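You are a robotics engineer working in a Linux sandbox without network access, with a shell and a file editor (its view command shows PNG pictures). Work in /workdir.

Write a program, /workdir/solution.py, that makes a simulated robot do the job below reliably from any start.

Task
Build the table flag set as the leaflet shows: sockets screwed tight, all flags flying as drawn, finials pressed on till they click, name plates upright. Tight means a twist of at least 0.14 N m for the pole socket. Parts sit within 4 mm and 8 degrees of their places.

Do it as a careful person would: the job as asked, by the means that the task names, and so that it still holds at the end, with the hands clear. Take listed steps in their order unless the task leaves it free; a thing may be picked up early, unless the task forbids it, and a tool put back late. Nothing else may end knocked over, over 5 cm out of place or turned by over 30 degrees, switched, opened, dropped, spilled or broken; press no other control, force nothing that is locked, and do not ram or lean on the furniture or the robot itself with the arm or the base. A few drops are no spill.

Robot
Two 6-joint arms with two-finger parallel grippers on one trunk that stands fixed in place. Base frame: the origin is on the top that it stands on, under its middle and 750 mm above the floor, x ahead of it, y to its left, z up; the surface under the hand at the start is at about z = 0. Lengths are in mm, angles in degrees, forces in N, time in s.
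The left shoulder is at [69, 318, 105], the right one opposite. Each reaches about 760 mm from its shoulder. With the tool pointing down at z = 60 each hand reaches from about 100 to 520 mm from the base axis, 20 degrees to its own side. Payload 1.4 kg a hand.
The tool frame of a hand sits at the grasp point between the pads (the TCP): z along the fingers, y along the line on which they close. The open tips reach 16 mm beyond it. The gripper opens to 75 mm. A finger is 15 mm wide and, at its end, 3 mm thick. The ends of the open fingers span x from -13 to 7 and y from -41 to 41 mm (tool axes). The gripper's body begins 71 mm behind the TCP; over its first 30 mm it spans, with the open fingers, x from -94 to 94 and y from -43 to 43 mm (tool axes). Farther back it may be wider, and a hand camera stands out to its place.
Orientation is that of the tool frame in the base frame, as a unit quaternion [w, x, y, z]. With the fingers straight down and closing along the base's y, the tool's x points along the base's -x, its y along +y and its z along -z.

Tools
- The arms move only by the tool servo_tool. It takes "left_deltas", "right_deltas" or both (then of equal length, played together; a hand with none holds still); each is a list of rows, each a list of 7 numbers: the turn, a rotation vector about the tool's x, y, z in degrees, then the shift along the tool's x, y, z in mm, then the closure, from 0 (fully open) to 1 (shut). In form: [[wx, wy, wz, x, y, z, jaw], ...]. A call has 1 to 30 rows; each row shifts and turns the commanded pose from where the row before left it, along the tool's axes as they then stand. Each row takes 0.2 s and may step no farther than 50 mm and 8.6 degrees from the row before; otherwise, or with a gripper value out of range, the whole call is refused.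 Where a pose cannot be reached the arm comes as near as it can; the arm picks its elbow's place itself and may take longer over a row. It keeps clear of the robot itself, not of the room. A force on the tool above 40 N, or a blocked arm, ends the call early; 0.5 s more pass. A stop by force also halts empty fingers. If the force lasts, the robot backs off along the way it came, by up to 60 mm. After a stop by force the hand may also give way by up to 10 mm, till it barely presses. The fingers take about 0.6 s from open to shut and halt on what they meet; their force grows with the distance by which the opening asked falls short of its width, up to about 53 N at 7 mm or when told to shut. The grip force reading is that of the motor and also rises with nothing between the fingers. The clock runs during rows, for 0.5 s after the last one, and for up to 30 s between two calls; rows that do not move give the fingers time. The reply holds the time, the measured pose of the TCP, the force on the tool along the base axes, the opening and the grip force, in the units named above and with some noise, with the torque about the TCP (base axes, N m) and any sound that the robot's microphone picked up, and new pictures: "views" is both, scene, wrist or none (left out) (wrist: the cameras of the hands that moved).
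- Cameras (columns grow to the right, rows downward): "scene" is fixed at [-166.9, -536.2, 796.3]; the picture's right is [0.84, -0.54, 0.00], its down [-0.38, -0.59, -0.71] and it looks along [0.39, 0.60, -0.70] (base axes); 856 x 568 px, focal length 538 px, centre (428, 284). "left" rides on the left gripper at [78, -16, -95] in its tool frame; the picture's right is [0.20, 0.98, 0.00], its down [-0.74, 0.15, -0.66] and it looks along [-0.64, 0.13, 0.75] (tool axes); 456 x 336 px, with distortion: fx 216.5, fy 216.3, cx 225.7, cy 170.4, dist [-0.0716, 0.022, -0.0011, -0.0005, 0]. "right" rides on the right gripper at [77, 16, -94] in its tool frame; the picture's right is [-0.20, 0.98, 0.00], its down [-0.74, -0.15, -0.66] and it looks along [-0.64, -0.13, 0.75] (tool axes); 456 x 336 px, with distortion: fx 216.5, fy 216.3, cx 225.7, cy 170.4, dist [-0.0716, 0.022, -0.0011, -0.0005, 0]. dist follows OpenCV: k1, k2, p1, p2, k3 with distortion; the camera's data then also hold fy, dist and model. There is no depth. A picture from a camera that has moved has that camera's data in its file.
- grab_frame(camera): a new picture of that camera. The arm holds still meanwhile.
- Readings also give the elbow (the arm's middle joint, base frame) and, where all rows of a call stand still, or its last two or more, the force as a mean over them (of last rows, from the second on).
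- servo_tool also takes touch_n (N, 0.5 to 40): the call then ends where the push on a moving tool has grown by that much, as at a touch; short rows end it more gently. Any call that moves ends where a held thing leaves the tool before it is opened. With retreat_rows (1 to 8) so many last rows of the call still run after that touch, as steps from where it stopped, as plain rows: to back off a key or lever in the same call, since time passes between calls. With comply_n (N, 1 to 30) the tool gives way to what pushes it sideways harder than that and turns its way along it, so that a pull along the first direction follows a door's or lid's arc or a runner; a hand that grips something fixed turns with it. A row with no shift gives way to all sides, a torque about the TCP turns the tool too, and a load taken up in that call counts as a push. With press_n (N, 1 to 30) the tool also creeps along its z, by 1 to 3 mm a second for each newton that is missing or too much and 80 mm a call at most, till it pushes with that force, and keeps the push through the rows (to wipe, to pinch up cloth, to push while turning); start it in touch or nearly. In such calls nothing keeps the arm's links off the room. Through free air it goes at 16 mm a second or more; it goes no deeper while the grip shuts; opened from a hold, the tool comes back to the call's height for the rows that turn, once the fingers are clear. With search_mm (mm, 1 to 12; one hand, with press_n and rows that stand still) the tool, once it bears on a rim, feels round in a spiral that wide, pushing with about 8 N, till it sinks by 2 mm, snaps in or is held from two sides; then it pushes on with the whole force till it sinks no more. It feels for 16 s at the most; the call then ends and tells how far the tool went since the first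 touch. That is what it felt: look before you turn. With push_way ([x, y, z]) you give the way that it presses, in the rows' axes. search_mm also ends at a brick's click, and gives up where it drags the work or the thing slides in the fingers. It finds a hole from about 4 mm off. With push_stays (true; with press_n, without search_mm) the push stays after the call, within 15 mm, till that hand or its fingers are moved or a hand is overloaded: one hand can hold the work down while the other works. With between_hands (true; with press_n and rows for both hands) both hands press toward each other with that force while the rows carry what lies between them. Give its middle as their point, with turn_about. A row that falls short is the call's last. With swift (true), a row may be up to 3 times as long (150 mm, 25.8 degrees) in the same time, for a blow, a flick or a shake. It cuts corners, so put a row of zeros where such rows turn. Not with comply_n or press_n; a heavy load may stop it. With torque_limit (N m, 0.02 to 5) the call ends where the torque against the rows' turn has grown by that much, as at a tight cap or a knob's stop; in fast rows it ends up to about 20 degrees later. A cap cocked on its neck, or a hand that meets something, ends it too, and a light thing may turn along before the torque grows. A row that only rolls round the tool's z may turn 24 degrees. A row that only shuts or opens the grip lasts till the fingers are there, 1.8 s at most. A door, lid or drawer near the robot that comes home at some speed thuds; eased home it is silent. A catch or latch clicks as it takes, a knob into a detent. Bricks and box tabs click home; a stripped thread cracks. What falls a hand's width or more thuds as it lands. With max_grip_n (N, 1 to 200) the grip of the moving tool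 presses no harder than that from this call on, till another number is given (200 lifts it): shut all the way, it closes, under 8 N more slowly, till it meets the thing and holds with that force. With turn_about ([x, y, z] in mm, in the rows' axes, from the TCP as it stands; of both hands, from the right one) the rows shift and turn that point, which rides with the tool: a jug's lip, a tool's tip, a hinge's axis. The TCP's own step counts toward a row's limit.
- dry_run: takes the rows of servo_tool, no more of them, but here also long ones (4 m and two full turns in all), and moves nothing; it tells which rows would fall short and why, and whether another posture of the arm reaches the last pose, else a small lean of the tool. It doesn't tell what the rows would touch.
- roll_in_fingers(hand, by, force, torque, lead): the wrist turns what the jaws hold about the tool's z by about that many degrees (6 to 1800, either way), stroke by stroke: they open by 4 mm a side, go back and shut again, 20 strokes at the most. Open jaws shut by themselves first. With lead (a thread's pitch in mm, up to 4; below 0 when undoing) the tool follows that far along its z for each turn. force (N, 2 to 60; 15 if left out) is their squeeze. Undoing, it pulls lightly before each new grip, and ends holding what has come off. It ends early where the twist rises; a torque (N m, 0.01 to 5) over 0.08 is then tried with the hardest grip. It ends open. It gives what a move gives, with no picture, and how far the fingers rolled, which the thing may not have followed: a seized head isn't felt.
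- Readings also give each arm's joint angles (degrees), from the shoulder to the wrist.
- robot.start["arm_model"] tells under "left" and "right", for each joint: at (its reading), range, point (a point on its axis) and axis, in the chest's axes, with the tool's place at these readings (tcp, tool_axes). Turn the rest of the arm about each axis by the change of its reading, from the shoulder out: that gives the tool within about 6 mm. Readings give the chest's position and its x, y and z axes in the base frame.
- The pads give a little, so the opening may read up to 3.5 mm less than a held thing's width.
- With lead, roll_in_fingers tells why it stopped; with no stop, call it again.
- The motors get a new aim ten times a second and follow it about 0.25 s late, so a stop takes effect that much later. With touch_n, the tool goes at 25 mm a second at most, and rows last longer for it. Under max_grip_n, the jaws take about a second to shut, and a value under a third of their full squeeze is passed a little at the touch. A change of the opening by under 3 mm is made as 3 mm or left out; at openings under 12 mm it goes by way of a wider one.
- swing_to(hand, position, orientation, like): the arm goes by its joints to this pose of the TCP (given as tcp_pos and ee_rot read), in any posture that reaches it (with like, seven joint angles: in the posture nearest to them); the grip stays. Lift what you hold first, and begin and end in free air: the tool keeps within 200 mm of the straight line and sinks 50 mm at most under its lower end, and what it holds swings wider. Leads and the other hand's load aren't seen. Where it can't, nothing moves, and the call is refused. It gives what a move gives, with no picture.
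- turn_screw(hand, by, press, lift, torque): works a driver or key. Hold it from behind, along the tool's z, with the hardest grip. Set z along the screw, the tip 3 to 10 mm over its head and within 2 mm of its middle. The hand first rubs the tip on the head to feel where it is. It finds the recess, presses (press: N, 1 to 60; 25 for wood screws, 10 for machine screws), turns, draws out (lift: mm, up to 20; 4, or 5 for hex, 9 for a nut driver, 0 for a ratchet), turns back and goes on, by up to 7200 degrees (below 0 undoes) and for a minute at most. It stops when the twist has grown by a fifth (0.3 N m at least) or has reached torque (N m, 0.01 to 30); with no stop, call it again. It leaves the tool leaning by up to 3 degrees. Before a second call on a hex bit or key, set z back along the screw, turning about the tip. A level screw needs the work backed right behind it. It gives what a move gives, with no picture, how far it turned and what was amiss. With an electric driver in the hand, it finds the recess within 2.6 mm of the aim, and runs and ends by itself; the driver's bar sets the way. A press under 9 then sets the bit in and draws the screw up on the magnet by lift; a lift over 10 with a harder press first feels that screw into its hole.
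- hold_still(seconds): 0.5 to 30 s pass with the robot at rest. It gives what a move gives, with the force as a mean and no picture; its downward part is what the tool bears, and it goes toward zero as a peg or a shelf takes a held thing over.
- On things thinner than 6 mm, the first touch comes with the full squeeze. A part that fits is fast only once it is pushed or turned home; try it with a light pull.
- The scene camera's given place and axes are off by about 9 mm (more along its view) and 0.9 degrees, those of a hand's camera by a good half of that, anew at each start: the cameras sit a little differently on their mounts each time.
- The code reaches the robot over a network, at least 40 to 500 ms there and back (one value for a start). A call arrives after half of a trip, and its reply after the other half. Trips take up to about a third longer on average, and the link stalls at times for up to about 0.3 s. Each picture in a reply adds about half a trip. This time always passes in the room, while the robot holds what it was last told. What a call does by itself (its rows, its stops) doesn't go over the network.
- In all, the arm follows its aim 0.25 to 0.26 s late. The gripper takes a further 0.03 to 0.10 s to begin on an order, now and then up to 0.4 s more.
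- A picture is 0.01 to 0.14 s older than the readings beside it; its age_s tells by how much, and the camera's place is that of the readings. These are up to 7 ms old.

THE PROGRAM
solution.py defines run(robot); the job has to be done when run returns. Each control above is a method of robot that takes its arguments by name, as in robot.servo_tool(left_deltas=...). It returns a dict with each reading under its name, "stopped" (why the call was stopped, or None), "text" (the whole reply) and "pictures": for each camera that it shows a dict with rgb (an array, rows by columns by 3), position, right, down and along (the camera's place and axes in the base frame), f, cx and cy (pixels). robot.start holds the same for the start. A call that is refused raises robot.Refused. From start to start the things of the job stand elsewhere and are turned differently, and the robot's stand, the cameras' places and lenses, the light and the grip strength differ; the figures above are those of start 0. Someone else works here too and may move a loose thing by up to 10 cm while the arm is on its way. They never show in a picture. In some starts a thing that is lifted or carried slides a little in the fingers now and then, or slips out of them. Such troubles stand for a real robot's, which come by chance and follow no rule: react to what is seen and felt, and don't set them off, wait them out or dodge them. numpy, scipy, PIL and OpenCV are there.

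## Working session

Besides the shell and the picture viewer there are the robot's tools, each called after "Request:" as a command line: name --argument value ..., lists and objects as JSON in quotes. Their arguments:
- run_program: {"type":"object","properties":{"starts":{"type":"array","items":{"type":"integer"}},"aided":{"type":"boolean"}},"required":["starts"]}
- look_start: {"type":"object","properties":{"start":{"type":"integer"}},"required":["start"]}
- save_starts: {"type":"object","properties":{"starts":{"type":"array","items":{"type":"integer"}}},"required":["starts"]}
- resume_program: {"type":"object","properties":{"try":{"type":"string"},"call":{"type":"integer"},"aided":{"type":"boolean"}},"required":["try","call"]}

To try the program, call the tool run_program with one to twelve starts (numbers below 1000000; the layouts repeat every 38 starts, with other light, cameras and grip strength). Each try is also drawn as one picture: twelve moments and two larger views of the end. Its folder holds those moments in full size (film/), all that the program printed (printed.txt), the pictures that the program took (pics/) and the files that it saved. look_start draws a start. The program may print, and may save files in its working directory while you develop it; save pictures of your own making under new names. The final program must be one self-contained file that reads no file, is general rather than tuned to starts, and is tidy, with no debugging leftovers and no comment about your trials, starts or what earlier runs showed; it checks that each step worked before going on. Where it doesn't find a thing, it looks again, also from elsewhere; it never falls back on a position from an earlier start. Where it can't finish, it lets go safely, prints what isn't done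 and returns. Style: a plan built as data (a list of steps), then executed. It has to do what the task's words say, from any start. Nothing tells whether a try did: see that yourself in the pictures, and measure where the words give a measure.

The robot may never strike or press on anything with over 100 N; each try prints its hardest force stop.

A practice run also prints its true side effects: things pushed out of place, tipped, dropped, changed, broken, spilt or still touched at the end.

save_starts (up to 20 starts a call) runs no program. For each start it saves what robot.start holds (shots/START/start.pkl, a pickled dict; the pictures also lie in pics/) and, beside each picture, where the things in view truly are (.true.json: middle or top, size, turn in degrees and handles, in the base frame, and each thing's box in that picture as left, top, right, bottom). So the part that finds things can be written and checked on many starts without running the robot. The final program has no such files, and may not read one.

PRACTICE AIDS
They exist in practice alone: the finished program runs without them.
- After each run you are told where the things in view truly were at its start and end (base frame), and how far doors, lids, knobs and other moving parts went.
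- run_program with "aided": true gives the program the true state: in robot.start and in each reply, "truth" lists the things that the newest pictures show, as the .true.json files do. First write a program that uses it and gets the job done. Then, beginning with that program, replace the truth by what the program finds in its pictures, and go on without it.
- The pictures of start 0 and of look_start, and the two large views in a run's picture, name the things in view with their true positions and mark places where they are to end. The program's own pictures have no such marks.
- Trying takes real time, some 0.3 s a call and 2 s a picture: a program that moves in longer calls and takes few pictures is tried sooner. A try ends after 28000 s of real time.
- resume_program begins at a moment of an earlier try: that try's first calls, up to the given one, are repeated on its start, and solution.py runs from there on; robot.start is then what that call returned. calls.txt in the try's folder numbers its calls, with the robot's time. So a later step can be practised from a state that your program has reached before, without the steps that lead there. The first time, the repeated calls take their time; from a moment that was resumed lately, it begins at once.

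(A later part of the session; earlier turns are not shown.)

```bash
cd /workdir && ./seg.sh 040_start69 408 32 140; echo; ./seg.sh 040_start69 496 32 140; python -c "
from tt import *
print([c for c in vcalls('040_start69') if 408<c<540])"
```

```text
== ck 408 clock 1182 cpu 75 next 0 stand the China pole in its socket
## stand the China pole in its socket 0
pole scores 0.95 0.95 (known 0.95 0.95), 1.0 mm from where it was, lean 0
move: left cost 0.0 w 7.7 grasp at [ 2.73 0. 62.09] tilt 50 goal [330.95 142.7 37.05] lean 0
confirmed 0.98 0.98 [-0.27 -0.03 0.29 -0.07 0.15 0.85]
pole board seen 0.88 0.95 [ 0.4 0.01 -0.5 ] [-0.15 0.05 0.02]
pick miss [-0.56 -0.14 0.77 -0.12 -0.16 -0.06]
in hand: width 7.1 support 0.84 n 109 [-1.24 0.06 -0.62 -0.21 0.12 0.07] [0.12 0.11 0.09 0.08 0.09 0.94]
pole board seen 0.79 0.95 [-1.23 -1.85 0.07] [-0.02 -0.21 0.47]
move: left cost 0.0 w 7.7 grasp at [ 4. -0.09 61.6 ] tilt 50 goal [330.95 142.7 37.05] lean 0
the pole has slid in the fingers (0.57)
in hand: width 7.1 support 0.70 n 103 [ 3.38 -0.96 2.57 -0.46 -8.68 0.07] [0.26 0.16 0.66 0.18 0.27 0.97]
base seen 0.51 1.00 [ 0.92 0.04 -0.26] [-0.02 0. -0.25]
in hand: width 7.1 support 0.72 n 101 [-0.52 -0.1 -0.33 -0.05 0.63 0.13] [0.31 0.16 0.55 0.13 0.25 0.97]
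side view 0.67 n 114 [ 1.25 -2.07 0.22] way [ 0.32 -0.9 0.29]
no camera gets to see the place
in hand: width 7.1 support 0.70 n 142 [ 0.15 0.02 0.16 -0.06 -0.2 0.06] [0.19 0.12 0.33 0.09 0.17 0.97]
base seen 0.31 0.84 [-0.13 -0.34 0.03] [ 0. -0.07 -0. ]
peck [0. 0.] above [-0.06 0.68 2.49] reached [ 1.3 4.28 -4.59] [ 0.39 5.04 -8.04] [ 1.1 -3.5 0.7]
lower 1.822607919011304 [ 0.97 -1.68 -14.19 -0.4 -1.13 -0.03] [ 0.5 -3.9 3.2] 31.3 7.1
the pole has slid in the fingers (0.71)
in hand: width 7.1 support 0.84 n 101 [-1.77 -0.28 -5.73 -1.19 -0.54 -0.09] [0.2 0.13 0.25 0.11 0.21 0.96]
base seen 0.49 1.00 [ 0.1 -0.27 -0.61] [ 0.02 0.08 -0.16]
pole astray [1.04 6.79]
base seen 0.29 0.91 [0.25 1.48 0.09] [0.09 0.03 0.08]
base seen 0.21 0.80 [-3.01 -5.26 -1.08] [-0.12 -0.01 0.22]
seat support 0.36
pole scores 0.83 0.83 (known 0.49 0.49), 95.9 mm from where it was, lean 106
pole scores 0.86 0.86 (known 0.46 0.46), 96.0 mm from where it was, lean 71
in seat? pole -30.941479548365766 [ 21.26 95.27 -34.53]
in seat? pole -30.941479548365766 [ 21.26 95.27 -34.53]
TROUBLE at call 455 []

== ck 496 clock 1425 cpu 91 next 0 stand the Germany pole in its socket
## stand the Germany pole in its socket 0
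pole scores 0.98 0.98 (known 0.98 0.98), 1.5 mm from where it was, lean 0
move: left cost 0.2 w 7.7 grasp at [-1.57 -0.42 62.47] tilt 40 goal [338.42 -67.35 35.9 ] lean 0
confirmed 0.89 0.89 [ 0.45 -0. -0.47 -0. -0.08 0.69]
pole board seen 0.87 0.93 [-1.24 -0.79 0.19] [-0.03 -0.06 0.3 ]
pick miss [-1.35 0.36 -1.13 0.16 0.16 0.17]
the pole has slid in the fingers (0.59)
in hand: width 7.1 support 0.74 n 96 [-6.31 0.32 -3.23 0.51 10.65 -0.09] [0.14 0.12 0.12 0.18 0.12 0.94]
pole board seen 0.84 0.92 [-3.02 0.02 0.09] [ 0.04 -0.04 0.46]
move: left cost 0.8 w 7.7 grasp at [-5.26 -1.19 65.54] tilt 29 goal [338.42 -67.35 35.9 ] lean 0
in hand: width 7.1 support 0.73 n 96 [ 0.08 0.05 0.35 0.16 -0.22 -0.07] [0.12 0.12 0.12 0.08 0.11 0.95]
base seen 0.45 0.92 [0.83 0.19 1.59] [ 0.04 0.01 -0.02]
in hand: width 7.1 support 0.70 n 94 [-0.01 -0.15 -0.35 -0.27 0.2 0.13] [0.14 0.12 0.13 0.09 0.12 0.95]
side view 0.75 n 114 [-2.37 -7.39 1.39] way [-0. -0.96 0.27]
no camera gets to see the place
in hand: width 7.1 support 0.71 n 126 [ 0.14 0.03 0.07 0.05 -0.12 -0.08] [0.13 0.12 0.12 0.08 0.11 0.94]
base seen 0.24 0.77 [ 0.33 0.44 -0.27] [-0.09 0.05 0.12]
peck [0. 0.] above [-0.55 0.94 4.3 ] reached [ -3.24 0.09 -12.33] [ -3.24 0.09 -12.33] [ 1.2 -5.6 1.7]
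lower -2.024176425379977 [ -1.84 2.77 -13.71 0.36 0.13 0.13] [ 2.3 -4. 1. ] 31.5 7.1
in hand: width 7.1 support 0.75 n 95 [-0.19 0.03 0.21 0.15 -0.04 -0.13] [0.12 0.12 0.12 0.08 0.1 0.95]
base seen 0.48 0.89 [-0.94 -1.09 0.53] [ 0.02 -0.04 -0.14]
pole astray [-7.03 -0.64]
base seen 0.58 0.94 [ 0.06 0.92 -0.91] [ 0.04 -0.03 0.07]
base seen 0.53 0.78 [ 1.5 -0.3 -1.21] [ 0.08 -0.15 0.34]
seat support 0.54
pole scores 0.61 0.61 (known 0.40 0.40), 103.8 mm from where it was, lean 91
pole scores 0.87 0.87 (known 0.44 0.44), 113.9 mm from where it was, lean 75
in seat? pole -31.704833137791503 [-55.59 116.57 -35.59]
in seat? pole -31.704833137791503 [-55.59 116.57 -35.59]
TROUBLE at call 539 []
stand the Germany pole in its socket: the pole is not in its seat
[413, 415, 418, 425, 428, 431, 433, 442, 445, 447, 449, 452, 455, 457, 461, 465, 473, 476, 478, 480, 488, 491, 496, 499, 501, 503, 510, 512, 515, 517, 525, 528, 532, 534, 537, 539]
```

```bash
cd /workdir && python vq.py 75 4 69:425,428,431,433,442,510,512,515,517,525:pole:25
```

```text
(no output)
```

View /workdir/v/a.png

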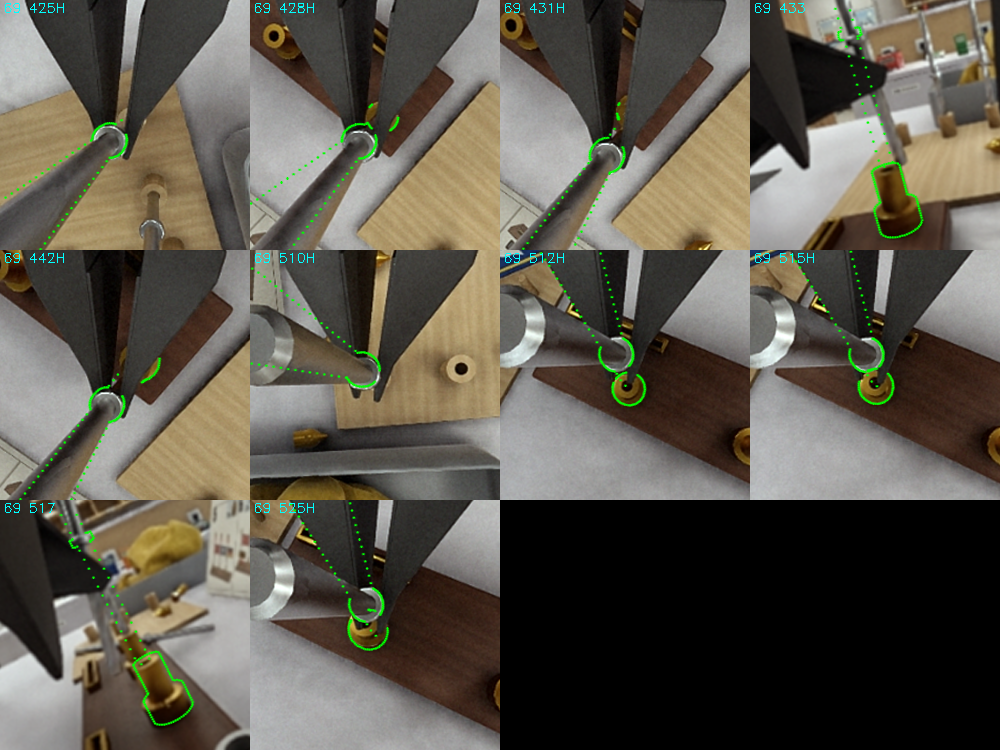

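```bash
cd /workdir && cat > t64.py <<'E'
# collects side views of held poles: (run, call, call of the holder's last own view)
from vv import *
from tt import truth_at
import re,os
out=[]
for d in sorted(glob.glob('runs/0[34][067]_start*')):
    run=d[5:]
    if run[:3] not in ('036','037','040'): continue
    own=None
    for c in calls(run):
        D=pickle.load(open(f'{d}/views/{c:04d}.pkl','rb'))
        held=[t for t in D['things'] if t[2]]
        if held and held[0][0]=='pole': own=(c,D['side'],held[0][1]); continue
        if held and own and D['side']==own[1]: own=None
        if own and D['side']!=own[1] and c-own[0]<16:
            P=[t[1] for t in D['things'] if t[0]=='pole']; p=min(P,key=lambda T:length(T[:3,3]-own[2][:3,3]))
            if 55<p[2,3]<72 and length(p[:3,3]-own[2][:3,3])<14: out.append((run,c,own[0]))
pickle.dump(out,open('v/sides.pkl','wb')); print(len(out)); print(truth_at(*out[-1][:2])[:40:3])
E
python t64.py | cut -c1-1500; cat lg.py | head -30
```

```text
87
[{'name': 'flag set base', 'centre': [274.0, 11.0, 17.0], 'size': [330.0, 90.0, 33.0], 'yaw': -11.0, 'tilt': 0, 'foot_top_z': [0.0, 33.0]}, {'name': 'flag pole', 'centre': [351.0, 19.0, 145.0], 'size': [14.0, 14.0, 158.0], 'yaw': 102.0, 'tilt': 2, 'foot_top_z': [66.0, 224.0]}, {'name': 'german table flag', 'centre': [348.0, -252.0, 37.0], 'size': [98.0, 15.0, 60.0], 'yaw': -90.0, 'tilt': 1, 'foot_top_z': [6.0, 68.0]}, {'name': 'pole socket', 'centre': [248.0, 34.0, 41.0], 'size': [28.0, 28.0, 38.0], 'yaw': 87.0, 'tilt': 0, 'foot_top_z': [22.0, 60.0]}, {'name': 'finial', 'centre': [384.0, 209.0, 16.0], 'size': [17.0, 17.0, 28.0], 'yaw': -124.0, 'tilt': 86, 'foot_top_z': [5.0, 28.0]}, {'name': 'leaflet', 'centre': [597.0, 112.0, 133.0], 'size': [420.0, 193.0, 265.0], 'yaw': -91.0, 'tilt':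 0, 'foot_top_z': [0.0, 265.0]}]
import build; build.build((),'S.py')
from S import *
import S,pickle
np.set_printoptions(precision=2,suppress=True,linewidth=190,legacy="1.25")
def qm(q): return Rotation.from_quat(np.roll(q,-1)).as_matrix()
def rd(r,h):
    a=r[h+'_joint angles']; m=-SIDES[h]; return np.array([m*a[0],a[1],a[3],a[4],m*(a[5]-90),m*a[6]])
def load(run): return pickle.load(open(f'/workdir/runs/{run}/log.pkl','rb'))
def aims(L,h):
    root=shift(60,300*SIDES[h]); T=None; out=[]
    for i,(n,k,r) in enumerate(L['calls']):
        if n=='swing_to' and k['hand']==h: T=pose(qm(k['orientation']),k['position']); out.append((i,0,solve_joints(root,T),rd(r,h),r))
        elif h+'_deltas' in k and T is not None:
            for row in k[h+'_deltas']: T=T@twist(row[3:6]+row[:3])
            out.append((i,len(k[h+'_deltas']),solve_joints(root,T),rd(r,h),r))
    return out
def unpack(d):
    v=View.__new__(View); v.__dict__.update(d); v.rgb=cv2.imdecode(d['png'],1); v.real=REAL; v.place(v.tool,v.camera,v.gains); return v
REAL=View(pickle.load(open('/workdir/shots/0/start.pkl','rb'))['pictures']['left']).real
RUNS=['010_start1','010_start3']+['011_start%d'%k for k in (7,12,18,25,34,36)]
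def place(v,B):
    b=B[0 if v.side>0 else 1]; t=links(b.root,b.true_joints(v.read,v.way),b.tool)[6]; v.place(t,t@b.camera,v.gains)
def calibrated(run):
    import os
    L=load(run); V=[unpack(d) for d in L['views']]; f=f'/workdir/v/B_{run}.pkl'
    if not os.path.exists(f):
        B=[Build(s,find_mount(s,[v for v in V[:28] if v.side==s])) for s in (1,-1)]
        for v in V: place(v,B)
        B,P,m=fit_builds(B,V[:28]); pickle.dump(([(b.side,b.mount,b.values) for b in B],P),open(f,'wb'))
    b,P=pickle.load(open(f,'rb')); B=[Build(*a) for a in b]
```

```bash
cd /workdir && cat > t65.py <<'E'
from vv import *
L=pickle.load(open('v/sides.pkl','rb')); ims=[]
for i,(run,c,own) in enumerate(L):
    if i%2: continue
    v=vload(run,c); o=vload(run,own); p=min([t for t in v.things if t.kind is POLE],key=lambda t:length(t.pose[:3,3]-o.held.pose[:3,3]))
    ims.append(shot(v,p.at(0,0,35),70,142,[],f'{i}'))
cv2.imwrite('v/a.png',mont(ims,9))
E
python t65.py
```

```text
(no output)
```

View /workdir/v/a.png

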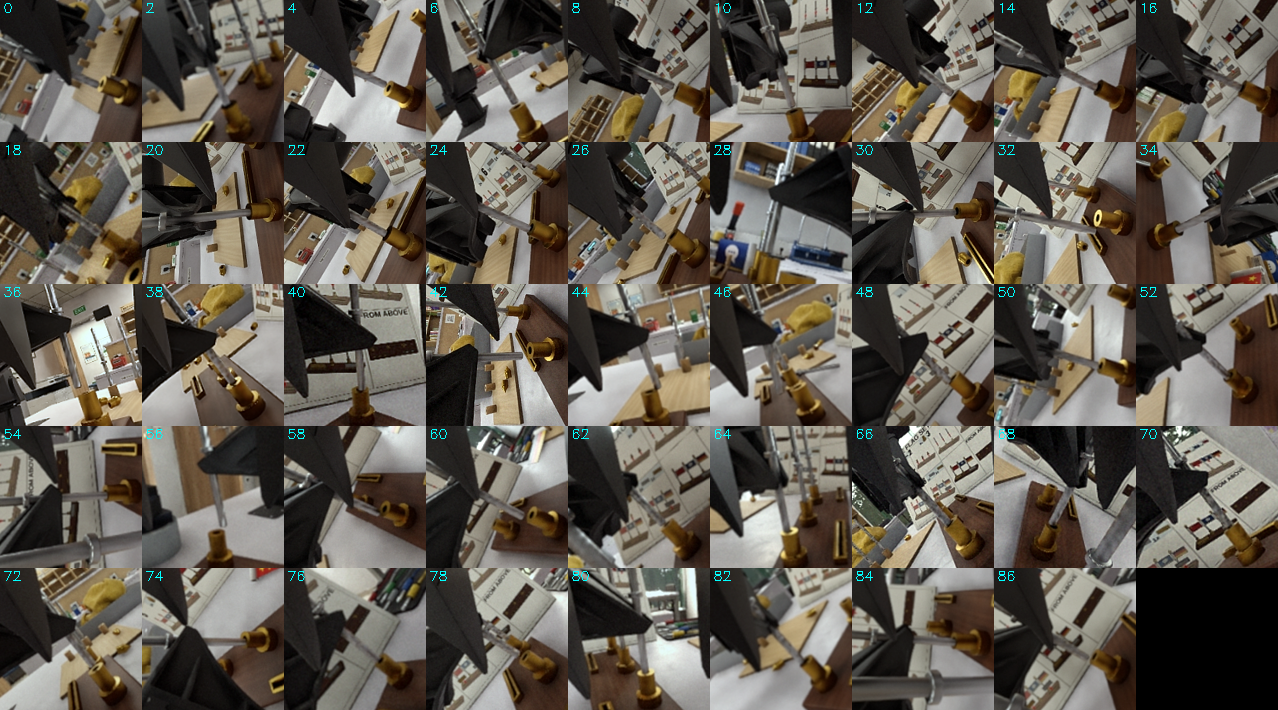

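```bash
cd /workdir && cat src/g_planning.py | sed -n 1,75p; sed -n 1,75p src/h_search.py; grep -n "def \|^[A-Z_, ]* = " src/a_geometry.py src/c_colours.py | cut -c1-150
```

```text
# ---------------------------------------------------------------- keeping clear

FAR = 30.0  # clearances beyond this all count the same
TRAVEL_MARGIN = 14.0
RETREATS = ((0, 35), (40, 0), (0, 80), (40, 60), (90, 0), (0, 140), (90, 120))  # back along the fingers, and up
JOINT_WEIGHTS = np.array([1.3, 1.3, 1.1, 1, 1, 0.9])


def gap_to_things(balls, things):
    """For each set of balls (..., n, 4), the least gap to the table and the things."""
    flat = balls.reshape(-1, 4)
    gaps = np.minimum(flat[:, 2] - flat[:, 3], FAR)
    lows, highs = (flat[:, :3] - flat[:, 3:] - FAR).T.copy(), (flat[:, :3] + flat[:, 3:] + FAR).T.copy()
    low_all, high_all = lows.min(1), highs.max(1)
    for thing in things:
        low, high = thing.bounds()
        if (low < high_all).all() and (high > low_all).all():
            near = np.flatnonzero(np.all([(lows[k] < high[k]) & (highs[k] > low[k]) for k in range(3)], 0))
            if len(near):
                gaps[near] = np.minimum(gaps[near], thing.distance(flat[near, :3]) - flat[near, 3])
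    return gaps.reshape(balls.shape[:-1]).min(-1)


def gap_between(some, others):
    apart = length(some[..., :, None, :3] - others[..., None, :, :3]) - some[..., :, None, 3] - others[..., None, :, 3]
    return apart.min((-1, -2))


class Space:
    """The room that one arm has: things stand in it, and the other arm keeps still in the given posture."""

    def __init__(self, arm, things, other, other_joints, hand, skip=()):
        self.arm, self.things, self.hand = arm, things, hand
        rough = other.hand(other.width, skip)[2 * len(FINGER_BALLS) - 1:]
        self.other = np.concatenate([other.body(other_joints), moved_balls(other.frames(other_joints)[6], np.concatenate([rough, FINGER_HULL]))])

    def gaps(self, q):
        """For each posture, the least gap to what stands round the arm, and that to itself or to a posture that it must avoid."""
        q = np.atleast_2d(q)
        if len(q) > 400:
            return np.concatenate([self.gaps(part) for part in np.array_split(q, len(q) // 300 + 1)])
        frames, body = self.arm.frames(q), self.arm.body(q)
        tool, wrist = frames[:, 6], carry(inverse(self.arm.build.root), frames[:, 4, :3, 3])
        hand, guarded = moved_balls(tool, self.hand), moved_balls(tool, GUARDED_HULL)
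        rough = np.concatenate([hand[:, 2 * len(FINGER_BALLS)::2], hand[:, 2 * len(FINGER_BALLS) + len(HAND_BALLS)][:, None],
                                moved_balls(tool, FINGER_HULL)], 1)
        outer = [gap_to_things(np.concatenate([hand, body[:, 4:]], 1), self.things), gap_between(np.concatenate([rough, body[:, 6:]], 1), self.other) - 10]
        own = [gap_between(rough, body[:, :12]) - 4, gap_between(guarded, body[:, 2:3]), gap_between(guarded, GUARDED_FEET),
               gap_between(guarded, self.other[:3]) - 36, 1.5 * (q[:, 2] - 25), length(wrist[:, :2]) - 60]  # the last two: the elbow stretched, the wrist over the first joint
        shunned = [2 * (length((q - posture) * JOINT_WEIGHTS) - 10) for posture in self.arm.shunned]
        return np.column_stack([np.min(outer, 0), np.min(own + shunned, 0)])

    def clearance(self, q):
        return self.gaps(q).min(1)

    def route(self, start, goal, margin=TRAVEL_MARGIN):
        """Postures through which the arm gets from start to goal in straight lines of its joints, or None."""
        arm, ends = self.arm, np.array([start, goal])
        end_tools, end_gaps = arm.frames(ends)[:, 6], self.gaps(ends)

        def advance(a, b):
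            """How far the way from one posture to another is free."""
            line = np.linspace(a, b, int(np.abs(a - b).max() / 1.6) + 3)
            for first in range(0, len(line), 24):
                tools = arm.frames(line[first:first + 24])[:, 6]
                away = length(tools[:, None, :3, 3] - end_tools[:, :3, 3]) + 50 * length(tools[:, None, :3, Z] - end_tools[:, :3, Z])
                tight = (self.gaps(line[first:first + 24]) < np.minimum(margin, (end_gaps - 1.5 + 0.12 * away[..., None]).min(1))).any(1)
                if tight.any():
                    return line[int(0.8 * (first + tight.argmax()))]
            return b

        def grow(tree, target):
            chain = tree[length((np.array([chain[-1] for chain in tree]) - target) * JOINT_WEIGHTS).argmin()]


# ---------------------------------------------------------------- finding things

SHOWY = (BASE, SOCKET, FINIAL, TRAY, *FLAGS, *PLATES)


def best_views(views, point, radius, count):
    """Views that show much of a ball round a point, from near and from different sides."""
    ball = point + radius * np.array([(0, 0, 0), (1, 0, 0), (-1, 0, 0), (0, 1, 0), (0, -1, 0), (0, 0, 0.3)])
    ways = np.array([view.camera[:3, 3] - point for view in views])
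    worth, chosen = np.array([view.shows(ball) for view in views]) / (length(ways) + radius), []
    least = 0.2 * worth.max()
    while len(chosen) < count and worth.max() > least:
        chosen.append(worth.argmax())
        worth *= 1 - 0.4 * ramp(unit(ways) @ unit(ways[chosen[-1]]), 0.9, 1)
        worth[chosen[-1]] = 0
    return [views[k] for k in chosen]


def colour_spots(views, colour, height, width, low, high):
    """The places at that height, best first, where the views agree on a patch of the colour up to that wide."""
    step = max(2.5, width / 12)
    points = np.dstack(np.broadcast_arrays(*np.meshgrid(np.arange(low[0], high[0], step), np.arange(low[1], high[1], step)), float(height)))
    total, voters = 0, 1e-3
    for view in views:
        weight = (200 / (length(points - view.camera[:3, 3]) + 50)) ** 3
        votes, say = view.votes(colour, view.pixels(points))
        total, voters = total + weight * votes, voters + weight * say
    share = cv2.GaussianBlur(np.float32(ramp(total / voters, -0.6, 0.8) * (voters > 0.03)), (0, 0), width / step / 3.5)
    patch = cv2.morphologyEx(share, cv2.MORPH_TOPHAT, np.ones((int(3 * width / step) | 1,) * 2, np.uint8))
    peaks = (patch >= cv2.dilate(patch, np.ones((int(width / step) | 1,) * 2, np.uint8))) & (patch > 0.04)
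    return points[peaks][np.argsort(-patch[peaks])]


def agreement(kind, poses, views, stride=1):
    """For each pose, how well the views show the kind's colours where its surface would be; about 1 at best."""
    total, weights = 0, 1e-9
    for view in views:
        to_camera, votes, voters, whole = inverse(view.camera) @ poses, 0, 0, 1e-9
        for colour, skin in kind.skin.items():
            local, normals = carry(to_camera, skin[::stride, :3]), skin[::stride, 3:] @ np.swapaxes(to_camera[:, :3, :3], 1, 2)
            facing = np.maximum(-np.einsum("nij,nij->ni", normals, local), 0) / length(local) * stride / kind.area
            vote, say = view.votes(colour, to_pixels(local))
            votes, voters, whole = votes + (facing * vote).sum(1), voters + (facing * say).sum(1), whole + facing.sum(1)
        weight = 200 / length(view.camera[:3, 3] - poses[:, :3, 3].mean(0))
        total = total + weight * np.maximum(votes, -0.3 * voters)
        weights = weights + weight * (0.2 * whole + 0.8 * voters) * (0.8 + 0.2 / whole)
    return total / weights


def rough_poses(kind, spot, views):
    """A few resting poses near a spot that go best with the colours in the views, and the best one's agreement."""
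    reach = kind.size.max()
    steps = np.linspace(-0.35, 0.35, 3 if reach < 50 else 6) * min(reach, 120)
    x, y, z, yaw, rest = grid(steps, steps, (0, BOARD_TOP)[:1 + (reach < 150)], np.arange(0, 360, 20 if reach < 50 else 12), range(len(kind.rests)))
    poses = shift(spot[0] + x, spot[1] + y, z) @ turn(Z, yaw) @ kind.rests[rest]
    hopeful = np.argsort(-agreement(kind, poses, views[:4], stride=4 if reach < 50 else 12))[:400]
    poses, groups = poses[hopeful], (rest * 4 + yaw // 90)[hopeful]
    scores = agreement(kind, poses, views, stride=2)
    order = np.argsort(-scores)
    return scores.max(), poses[order[np.sort(np.unique(groups[order], return_index=True)[1])[:6]]]


def match_colours(kind, poses, views):
    """The best three of the poses, each moved about till it goes best with the colours in the views."""
    reach, tilts, rng = kind.size.max(), 0.6 * (len(kind.rests) > 1), np.random.default_rng(0)
    spread = np.r_[np.array([1, 1, max(tilts, 0.15)]) * min(reach / 7, 12), np.array([tilts, tilts, 1]) * min(12, 900 / reach)]
    poses = poses @ shift(*kind.middle)
    for count, scale in zip(np.linspace(6, 3, 12).astype(int), np.geomspace(1, 0.08, 12)):
        poses = poses[:count]
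        moves = rng.normal(size=(len(poses), 30, 6)) * (rng.random((len(poses), 30, 6)) < 0.5) * spread * scale
        moves[:, 0] = 0
        tried = nudge(poses[:, None], moves)
        tried[..., 2, 3] -= np.minimum(carry(tried, kind.corners - kind.middle)[..., 2].min(-1) + 3, 0)
src/a_geometry.py:14:X, Y, Z = 0, 1, 2
src/a_geometry.py:15:UP = np.array([0.0, 0.0, 1.0])
src/a_geometry.py:25:def pose(rotation=np.eye(3), position=(0, 0, 0)):
src/a_geometry.py:32:def shift(x=0.0, y=0.0, z=0.0):
src/a_geometry.py:36:def turn(axis, degrees):
src/a_geometry.py:46:def twist(vector):
src/a_geometry.py:53:def untwist(T):
src/a_geometry.py:57:def inverse(T):
src/a_geometry.py:62:def carry(T, points):
src/a_geometry.py:67:def nudge(T, vector):
src/a_geometry.py:73:def offset(T, origin):
src/a_geometry.py:78:def length(vector):
src/a_geometry.py:82:def unit(vector):
src/a_geometry.py:86:def wrap(degrees):
src/a_geometry.py:90:def heading(T, axis=X):
src/a_geometry.py:94:def lean(T):
src/a_geometry.py:99:def grid(*axes):
src/a_geometry.py:106:SIDES = {"left": 1, "right": -1}
src/a_geometry.py:107:UPPER_ARM, FOREARM, ELBOW_STEP, WRIST = 264.0, 245.0, 60.0, 74.0
src/a_geometry.py:108:JOINT_AXES = (Z, Y, Y, Y, X, Z)
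src/a_geometry.py:109:JOINT_STEPS = (shift(z=105), shift(x=20), shift(z=UPPER_ARM), shift(-ELBOW_STEP, 0, FOREARM), shift(z=WRIST), shift())
src/a_geometry.py:110:TOOL = shift(44, 0, 166.3)
src/a_geometry.py:111:JOINT_LOW = np.array([-148, -88, 2, -88, -82, -118.0])
src/a_geometry.py:112:JOINT_HIGH = np.array([148, 118, 175, 88, 82, 118.0])
src/a_geometry.py:115:def links(root, q, tool=TOOL):
src/a_geometry.py:119:        T = T @ JOINT_STEPS[k] @ turn(JOINT_AXES[k], q[..., k])
src/a_geometry.py:124:def solve_joints(root, goal, tool=TOOL):
src/a_geometry.py:126:    T = inverse(root @ JOINT_STEPS[0]) @ goal @ inverse(tool)
src/a_geometry.py:128:    T = turn(Z, -np.degrees(swing)) @ T
src/a_geometry.py:141:def joint_torques(frames, points, force):
src/a_geometry.py:147:def weight_torques(q):
src/c_colours.py:5:def ramp(value, none, full):
src/c_colours.py:11:ANY = (-2, -1, 998, 999)
src/c_colours.py:12:COLOURS = {
src/c_colours.py:24:def likeness(rgb, colour):
```

```bash
cd /workdir && cat > t66.py <<'E'
from vv import *
from tt import truth_at
import sys
def by_socket(view, socket):
    across = np.column_stack(grid(*[np.arange(-18, 18.1, 1.5)] * 2)) @ view.camera[:3, :2].T
    poses = shift(*across.T) @ socket.pose
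    starts = (poses[(agreement(SOCKET, poses, [view], 2) - length(across) / 200).argmax()], best_shift(SOCKET.drawn, socket.pose, [view], 16))
    fits = [fit_outline(SOCKET.drawn, start, [view], (3, 3, 3, 0.05, 0.05, 0.05), reaches=(4, 3, 2)) for start in starts]
    fit = max(fits, key=lambda fit: fit.support + agreement(SOCKET, fit.pose[None], [view])[0])
    return view.moved(socket.pose @ inverse(fit.pose), 0.2), fit, [f.support for f in fits], length(fits[0].pose[:3,3]-fits[1].pose[:3,3])
def rod_marks(view, poles, heights):
    points = poles[:, None, :3, 3] + heights[:, None] * poles[:, None, :3, Z]
    across = unit(np.cross(poles[:, None, :3, Z], points - view.camera[:3, 3]))
    def at(image, out, up=0): return np.float32(sample(image, view.pixels(points + out * across + up * poles[:, None, :3, Z])))
    marks = 0
    for side in (-1, 1):
        inner = at(view.rgb, side * 3.3)
        slope = np.maximum(length(inner - at(view.rgb, side * 4.5)) - length(at(view.rgb, side * 3.3, 0.6) - at(view.rgb, side * 3.3, -0.6)), 0)
        marks = marks + (slope / (slope + 0.06 * (length(inner) + 60)) - 0.25) / 2
    return marks * at(view.open, 0) / 255
L=pickle.load(open('v/sides.pkl','rb')); ims=[]
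for i,(run,c,own) in enumerate(L):
    v=vload(run,c); o=vload(run,own); p=min([t for t in v.things if t.kind is POLE],key=lambda t:length(t.pose[:3,3]-o.held.pose[:3,3]))
    s=min([t for t in v.things if t.kind is SOCKET],key=lambda t:length(t.pose[:3,3]-p.pose[:3,3]))
    w,fit,sup,dis=by_socket(v,s)
    tool=o.tool; y=tool[:3,Y]; eye=unit((w.camera[:3,3]-p.pose[:3,3])*(1,1,0)); x=unit(np.cross(UP,eye))
    w.covers=w.covers+gripper_pieces(tool,7); w.open=np.uint8(255)*w.open_area(2)
    pad=carry(tool,[(-2,0,7)])[0]; h=(pad-p.pose[:3,3])@p.pose[:3,Z]
    a,th=grid(np.arange(-9,9.1,.5),np.arange(-16,16.1,.75))
    C=p.pose@shift(z=h); poles=nudge(C,np.column_stack([a[:,None]*x,th[:,None]*eye]))@shift(z=-h)
    H=np.arange(6,150,2.); m=rod_marks(w,poles,H); sc=(m*np.interp(H,(40,90),(1,.5))).sum(1)-(a/6)**2*.5-(th/8)**2*.5; k=sc.argmax()
    T=truth_at(run,c); tp=[t for t in T if t['name']=='flag pole' and t['foot_top_z'][0]>50]; ts=[t for t in T if t['name']=='pole socket']
    txt=''
    if tp and ts:
        ts=min(ts,key=lambda t:length(np.subtract(t['centre'],tp[0]['centre']))); rel=np.subtract(tp[0]['centre'],ts['centre']); mine=carry(poles[k],[(0,0,79)])[0]-s.pose[:3,3]
        txt=f'err {(mine-rel)@x:5.1f} tilt {lean(poles[k]):.0f}/{tp[0]["tilt"]} dz {p.pose[2,3]-s.pose[2,3]-38-(tp[0]["foot_top_z"][0]-60):.0f}'
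    far=np.abs((carry(poles,[(0,0,0)])[:,0]-poles[k,:3,3])@x)>3
    print(i,run[:3]+run[-2:],f'sock {fit.support:.2f} d{dis:.0f} m{length(fit.pose[:3,3]-s.pose[:3,3]):.0f} phi {np.degrees(np.arccos(abs(eye@y))):.0f} a {a[k]} th {th[k]} sc {sc[k]:.1f}/{sc[far].max():.1f}',txt)
    if i%2: ims.append(shot(w,p.at(0,0,25),60,142,[s,Thing(POLE,poles[k])],f'{i}'))
cv2.imwrite('v/a.png',mont(ims,9))
E
time python t66.py
```

```text
0 03649 sock 0.71 d0 m2 phi 60 a 1.0 th -3.25 sc 7.2/4.2 err   0.5 tilt 3/3 dz -1
1 03649 sock 0.69 d5 m2 phi 20 a 0.0 th 2.0 sc 7.2/5.1 err  -0.2 tilt 2/3 dz -1
2 03649 sock 0.67 d0 m4 phi 82 a -1.0 th 0.5 sc 5.3/2.8 err  -1.0 tilt 0/2 dz -2
3 03649 sock 0.82 d0 m2 phi 37 a -4.5 th -1.0 sc 6.0/5.2 err  -3.7 tilt 1/2 dz -1
4 03650 sock 0.79 d0 m3 phi 59 a 1.5 th 0.5 sc 9.9/2.8 err   0.6 tilt 1/1 dz -0
5 03650 sock 0.89 d4 m2 phi 62 a 6.5 th -0.25 sc 5.0/4.8 err   7.4 tilt 0/1 dz 1
6 03650 sock 0.82 d1 m2 phi 44 a 2.0 th -1.0 sc 9.5/4.4 err   2.2 tilt 2/0 dz -1
7 03650 sock 0.79 d0 m5 phi 70 a -1.5 th 0.5 sc 7.0/2.3 err  -0.5 tilt 1/0 dz 0
8 03650 sock 0.82 d11 m1 phi 90 a -2.5 th 3.5 sc 5.2/3.8 err  -4.3 tilt 4/0 dz 0
9 03650 sock 0.75 d0 m5 phi 39 a 2.0 th -4.0 sc 5.9/3.9 err   3.7 tilt 4/0 dz 0
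10 03650 sock 0.78 d12 m3 phi 73 a 0.5 th -0.25 sc 4.3/2.2 err   0.3 tilt 1/0 dz -0
11 03650 sock 0.80 d12 m2 phi 54 a 0.5 th -1.0 sc 7.9/4.1 err   1.4 tilt 1/0 dz -0
12 03650 sock 0.80 d9 m1 phi 82 a 0.5 th -0.25 sc 2.6/1.1 err   0.7 tilt 0/0 dz -0
13 03650 sock 0.48 d8 m6 phi 26 a 4.5 th 2.0 sc 8.8/7.3 err   1.7 tilt 2/0 dz 1
14 03650 sock 0.78 d6 m1 phi 82 a 0.0 th -0.25 sc 13.1/6.4 err   1.6 tilt 0/0 dz 1
15 03650 sock 0.76 d5 m2 phi 46 a 1.5 th -1.0 sc 6.0/3.4 err   1.3 tilt 1/0 dz 1
16 03650 sock 0.76 d12 m3 phi 80 a -2.5 th 4.25 sc 4.4/2.0 err  -4.4 tilt 4/0 dz 1
17 03650 sock 0.81 d9 m3 phi 41 a 1.0 th -0.25 sc 7.3/3.8 err   1.1 tilt 0/0 dz 1
18 03651 sock 0.74 d0 m3 phi 80 a 1.0 th -1.75 sc 3.2/1.4 err   0.7 tilt 2/3 dz -3
19 03651 sock 0.75 d0 m2 phi 10 a 1.0 th 2.75 sc 9.2/3.8 err   0.0 tilt 3/3 dz -2
20 03655 sock 0.75 d0 m2 phi 86 a -1.5 th -1.0 sc 8.0/3.2 err   0.8 tilt 1/1 dz 3
21 03655 sock 0.77 d0 m3 phi 10 a 3.5 th 1.25 sc 19.7/15.7 err   0.1 tilt 1/0 dz 2
22 03655 sock 0.81 d0 m3 phi 84 a -1.5 th -1.0 sc 6.8/3.5 err   1.0 tilt 1/1 dz 1
23 03655 sock 0.79 d0 m4 phi 21 a 0.5 th -1.0 sc 9.8/8.2 err   0.6 tilt 1/1 dz 2
24 03655 sock 0.78 d0 m3 phi 66 a -0.5 th -1.0 sc 11.8/5.4 err   1.3 tilt 1/1 dz -0
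25 03655 sock 0.79 d0 m3 phi 16 a -1.5 th -0.25 sc 12.3/4.2 err  -0.8 tilt 0/1 dz 1
26 03655 sock 0.85 d0 m3 phi 86 a 0.0 th -1.75 sc 4.2/1.3 err   1.4 tilt 3/3 dz -0
27 03655 sock 0.79 d0 m2 phi 16 a -4.5 th -3.25 sc 8.8/3.8 err  -0.5 tilt 3/3 dz -0
28 03761 sock 0.73 d2 m3 phi 23 a -2.5 th -1.75 sc 16.2/12.6 err   0.7 tilt 1/1 dz 2
29 03761 sock 0.77 d4 m4 phi 9 a -2.0 th -1.0 sc 12.0/3.4 err  -0.1 tilt 1/1 dz 2
30 04063 sock 0.83 d0 m2 phi 51 a -0.5 th 0.5 sc 8.2/4.9 err  -0.9 tilt 1/1 dz 0
31 04063 sock 0.82 d0 m1 phi 5 a -0.5 th -1.0 sc 12.3/8.5 err   0.3 tilt 2/1 dz 1
32 04063 sock 0.81 d0 m1 phi 21 a -8.5 th -1.75 sc 17.1/7.1 err   0.8 tilt 2/2 dz 3
33 04063 sock 0.85 d0 m1 phi 81 a 1.0 th -0.25 sc 11.1/6.7 err  -0.1 tilt 1/2 dz 3
34 04063 sock 0.73 d10 m2 phi 79 a 1.5 th -0.25 sc 10.5/5.7 err   1.0 tilt 2/3 dz 1
35 04063 sock 0.79 d3 m1 phi 25 a 3.5 th 0.5 sc 12.7/4.9 err   1.2 tilt 3/3 dz 2
36 04066 sock 0.85 d1 m2 phi 5 a -3.5 th -1.75 sc 12.2/12.1 err  -0.1 tilt 2/2 dz -3
37 04066 sock 0.78 d5 m1 phi 17 a -2.5 th -0.25 sc 7.5/4.9 err  -2.5 tilt 1/1 dz -0
38 04066 sock 0.75 d0 m3 phi 17 a -1.0 th -1.0 sc 11.8/7.7 err   0.4 tilt 1/1 dz 0
39 04067 sock 0.86 d0 m2 phi 80 a 0.5 th -2.5 sc 2.3/1.0 err   1.5 tilt 2/1 dz 1
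40 04067 sock 0.76 d0 m2 phi 3 a 2.0 th 0.5 sc 10.5/6.1 err   0.7 tilt 1/1 dz 2
41 04067 sock 0.83 d0 m2 phi 38 a -4.0 th 2.0 sc 6.1/2.3 err  -2.9 tilt 1/2 dz -10
42 04067 sock 0.85 d6 m2 phi 34 a -1.5 th -1.0 sc 12.4/7.3 err   0.5 tilt 2/2 dz -9
43 04067 sock 0.79 d0 m1 phi 13 a -1.5 th -1.0 sc 17.6/7.5 err   0.8 tilt 1/1 dz -1
44 04069 sock 0.87 d0 m2 phi 12 a 4.5 th 4.25 sc 9.9/5.1 err  -0.3 tilt 5/5 dz 2
45 04069 sock 0.75 d0 m2 phi 23 a 0.5 th 1.25 sc 11.2/9.1 err   0.3 tilt 1/0 dz -2
46 04069 sock 0.78 d12 m3 phi 16 a -0.5 th -1.75 sc 4.8/4.5 err   0.9 tilt 2/11 dz -2
47 04069 sock 0.67 d5 m2 phi 86 a 7.5 th -0.25 sc 7.8/7.2 err   8.2 tilt 2/5 dz 2
48 04069 sock 0.79 d0 m3 phi 6 a -0.5 th -4.0 sc 5.8/4.0 err   1.9 tilt 6/5 dz 2
49 04070 sock 0.78 d7 m2 phi 54 a 1.0 th 0.5 sc 10.6/4.6 err   0.6 tilt 0/1 dz -1
50 04070 sock 0.78 d0 m3 phi 83 a -1.0 th 1.25 sc 11.2/5.5 err  -0.5 tilt 1/1 dz -1
51 04070 sock 0.78 d10 m2 phi 71 a 0.0 th -1.0 sc 1.6/1.4 err   2.0 tilt 1/1 dz 0
52 04070 sock 0.75 d10 m1 phi 51 a -1.0 th -0.25 sc 9.3/6.2 err  -0.1 tilt 1/1 dz 0
53 04070 sock 0.77 d11 m1 phi 85 a -0.5 th 0.5 sc 3.4/0.2 err   0.4 tilt 1/1 dz 1
54 04070 sock 0.73 d6 m1 phi 14 a -0.5 th -0.25 sc 14.6/7.2 err  -0.9 tilt 1/1 dz 1
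55 04071 sock 0.82 d0 m2 phi 77 a 1.5 th 1.25 sc 8.7/4.6 err   0.5 tilt 1/4 dz -3
56 04071 sock 0.80 d0 m3 phi 9 a 3.5 th 3.5 sc 7.6/3.4 err   0.5 tilt 4/4 dz -2
57 04071 sock 0.73 d11 m2 phi 67 a 2.5 th 2.0 sc 10.8/5.1 err   0.2 tilt 2/4 dz -2
58 04071 sock 0.82 d0 m5 phi 29 a -2.5 th -2.5 sc 12.6/10.1 err  -0.6 tilt 3/4 dz -2
59 04071 sock 0.73 d7 m3 phi 83 a 2.5 th 1.25 sc 11.6/6.7 err  -0.9 tilt 1/3 dz -4
60 04071 sock 0.78 d4 m5 phi 11 a -2.5 th -2.5 sc 15.5/6.3 err   0.1 tilt 3/3 dz -3
61 04071 sock 0.75 d6 m1 phi 87 a -0.5 th -1.0 sc 7.5/5.1 err   0.1 tilt 2/2 dz -1
62 04071 sock 0.74 d8 m3 phi 50 a -2.5 th 3.5 sc 5.7/4.6 err  -3.8 tilt 3/2 dz -1
63 04071 sock 0.74 d5 m1 phi 57 a 0.0 th 0.5 sc 13.1/6.3 err   0.5 tilt 1/1 dz 0
64 04071 sock 0.72 d0 m2 phi 64 a 0.0 th -0.25 sc 9.6/4.8 err  -0.2 tilt 1/1 dz 0
65 04073 sock 0.84 d4 m1 phi 35 a -0.5 th 2.0 sc 10.8/6.1 err  -1.7 tilt 2/0 dz 2
66 04073 sock 0.77 d3 m1 phi 77 a 0.0 th 1.25 sc 7.9/4.4 err  -1.1 tilt 1/0 dz 2
67 04073 sock 0.80 d12 m1 phi 71 a -1.5 th 0.5 sc 7.1/5.6 err  -2.1 tilt 1/1 dz -1
68 04073 sock 0.75 d4 m3 phi 45 a -1.0 th -0.25 sc 10.2/5.0 err  -1.5 tilt 1/2 dz -0
69 04073 sock 0.80 d8 m2 phi 87 a -0.5 th -0.25 sc 1.3/-0.0 err  -0.4 tilt 0/0 dz -0
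70 04073 sock 0.85 d0 m2 phi 1 a 0.0 th -1.0 sc 12.2/8.3 err   1.1 tilt 1/0 dz 1
71 04075 sock 0.89 d0 m2 phi 8 a 0.5 th -1.0 sc 10.6/7.6 err   1.9 tilt 1/0 dz -0
72 04075 sock 0.77 d0 m1 phi 12 a 3.5 th -4.0 sc 6.3/4.6 err   5.0 tilt 4/0 dz -2
73 04075 sock 0.72 d9 m2 phi 1 a -1.0 th -1.0 sc 10.6/7.3 err   0.2 tilt 1/1 dz 1
74 04075 sock 0.77 d5 m4 phi 39 a -0.5 th -1.0 sc 16.5/8.4 err   0.7 tilt 1/1 dz 2
75 04076 sock 0.76 d0 m2 phi 77 a 0.0 th -0.25 sc 11.5/6.1 err  -1.4 tilt 1/1 dz -2
76 04076 sock 0.72 d0 m1 phi 11 a -0.5 th -1.0 sc 5.6/3.2 err  -0.5 tilt 1/1 dz -2
77 04076 sock 0.79 d0 m1 phi 76 a 2.5 th -1.0 sc 9.4/5.4 err   0.0 tilt 1/2 dz -7
78 04076 sock 0.80 d0 m2 phi 21 a -2.0 th 1.25 sc 7.2/6.5 err   0.7 tilt 1/2 dz -6
79 04076 sock 0.88 d0 m2 phi 57 a -1.0 th -0.25 sc 11.0/5.9 err  -1.3 tilt 0/0 dz 2
80 04076 sock 0.71 d0 m2 phi 14 a 0.5 th -0.25 sc 7.4/3.9 err   0.4 tilt 1/0 dz 2
81 04077 sock 0.74 d9 m3 phi 57 a -1.5 th -0.25 sc 9.5/6.2 err   0.6 tilt 1/2 dz -2
82 04077 sock 0.73 d0 m4 phi 75 a -1.5 th -1.75 sc 6.1/3.7 err   1.3 tilt 3/2 dz -1
83 04077 sock 0.70 d0 m3 phi 74 a -0.5 th -1.0 sc 5.7/2.2 err   1.2 tilt 1/1 dz -1
84 04077 sock 0.64 d11 m2 phi 27 a 0.0 th -0.25 sc 15.3/9.5 err   0.5 tilt 1/1 dz -1
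85 04077 sock 0.70 d11 m2 phi 70 a -2.5 th -1.0 sc 6.4/3.5 err  -0.0 tilt 1/2 dz -5
86 04077 sock 0.71 d0 m1 phi 20 a -4.5 th -1.0 sc 8.4/4.2 err  -0.3 tilt 1/2 dz -5
real	0m17.628s
user	0m26.623s
sys	0m0.798s
```

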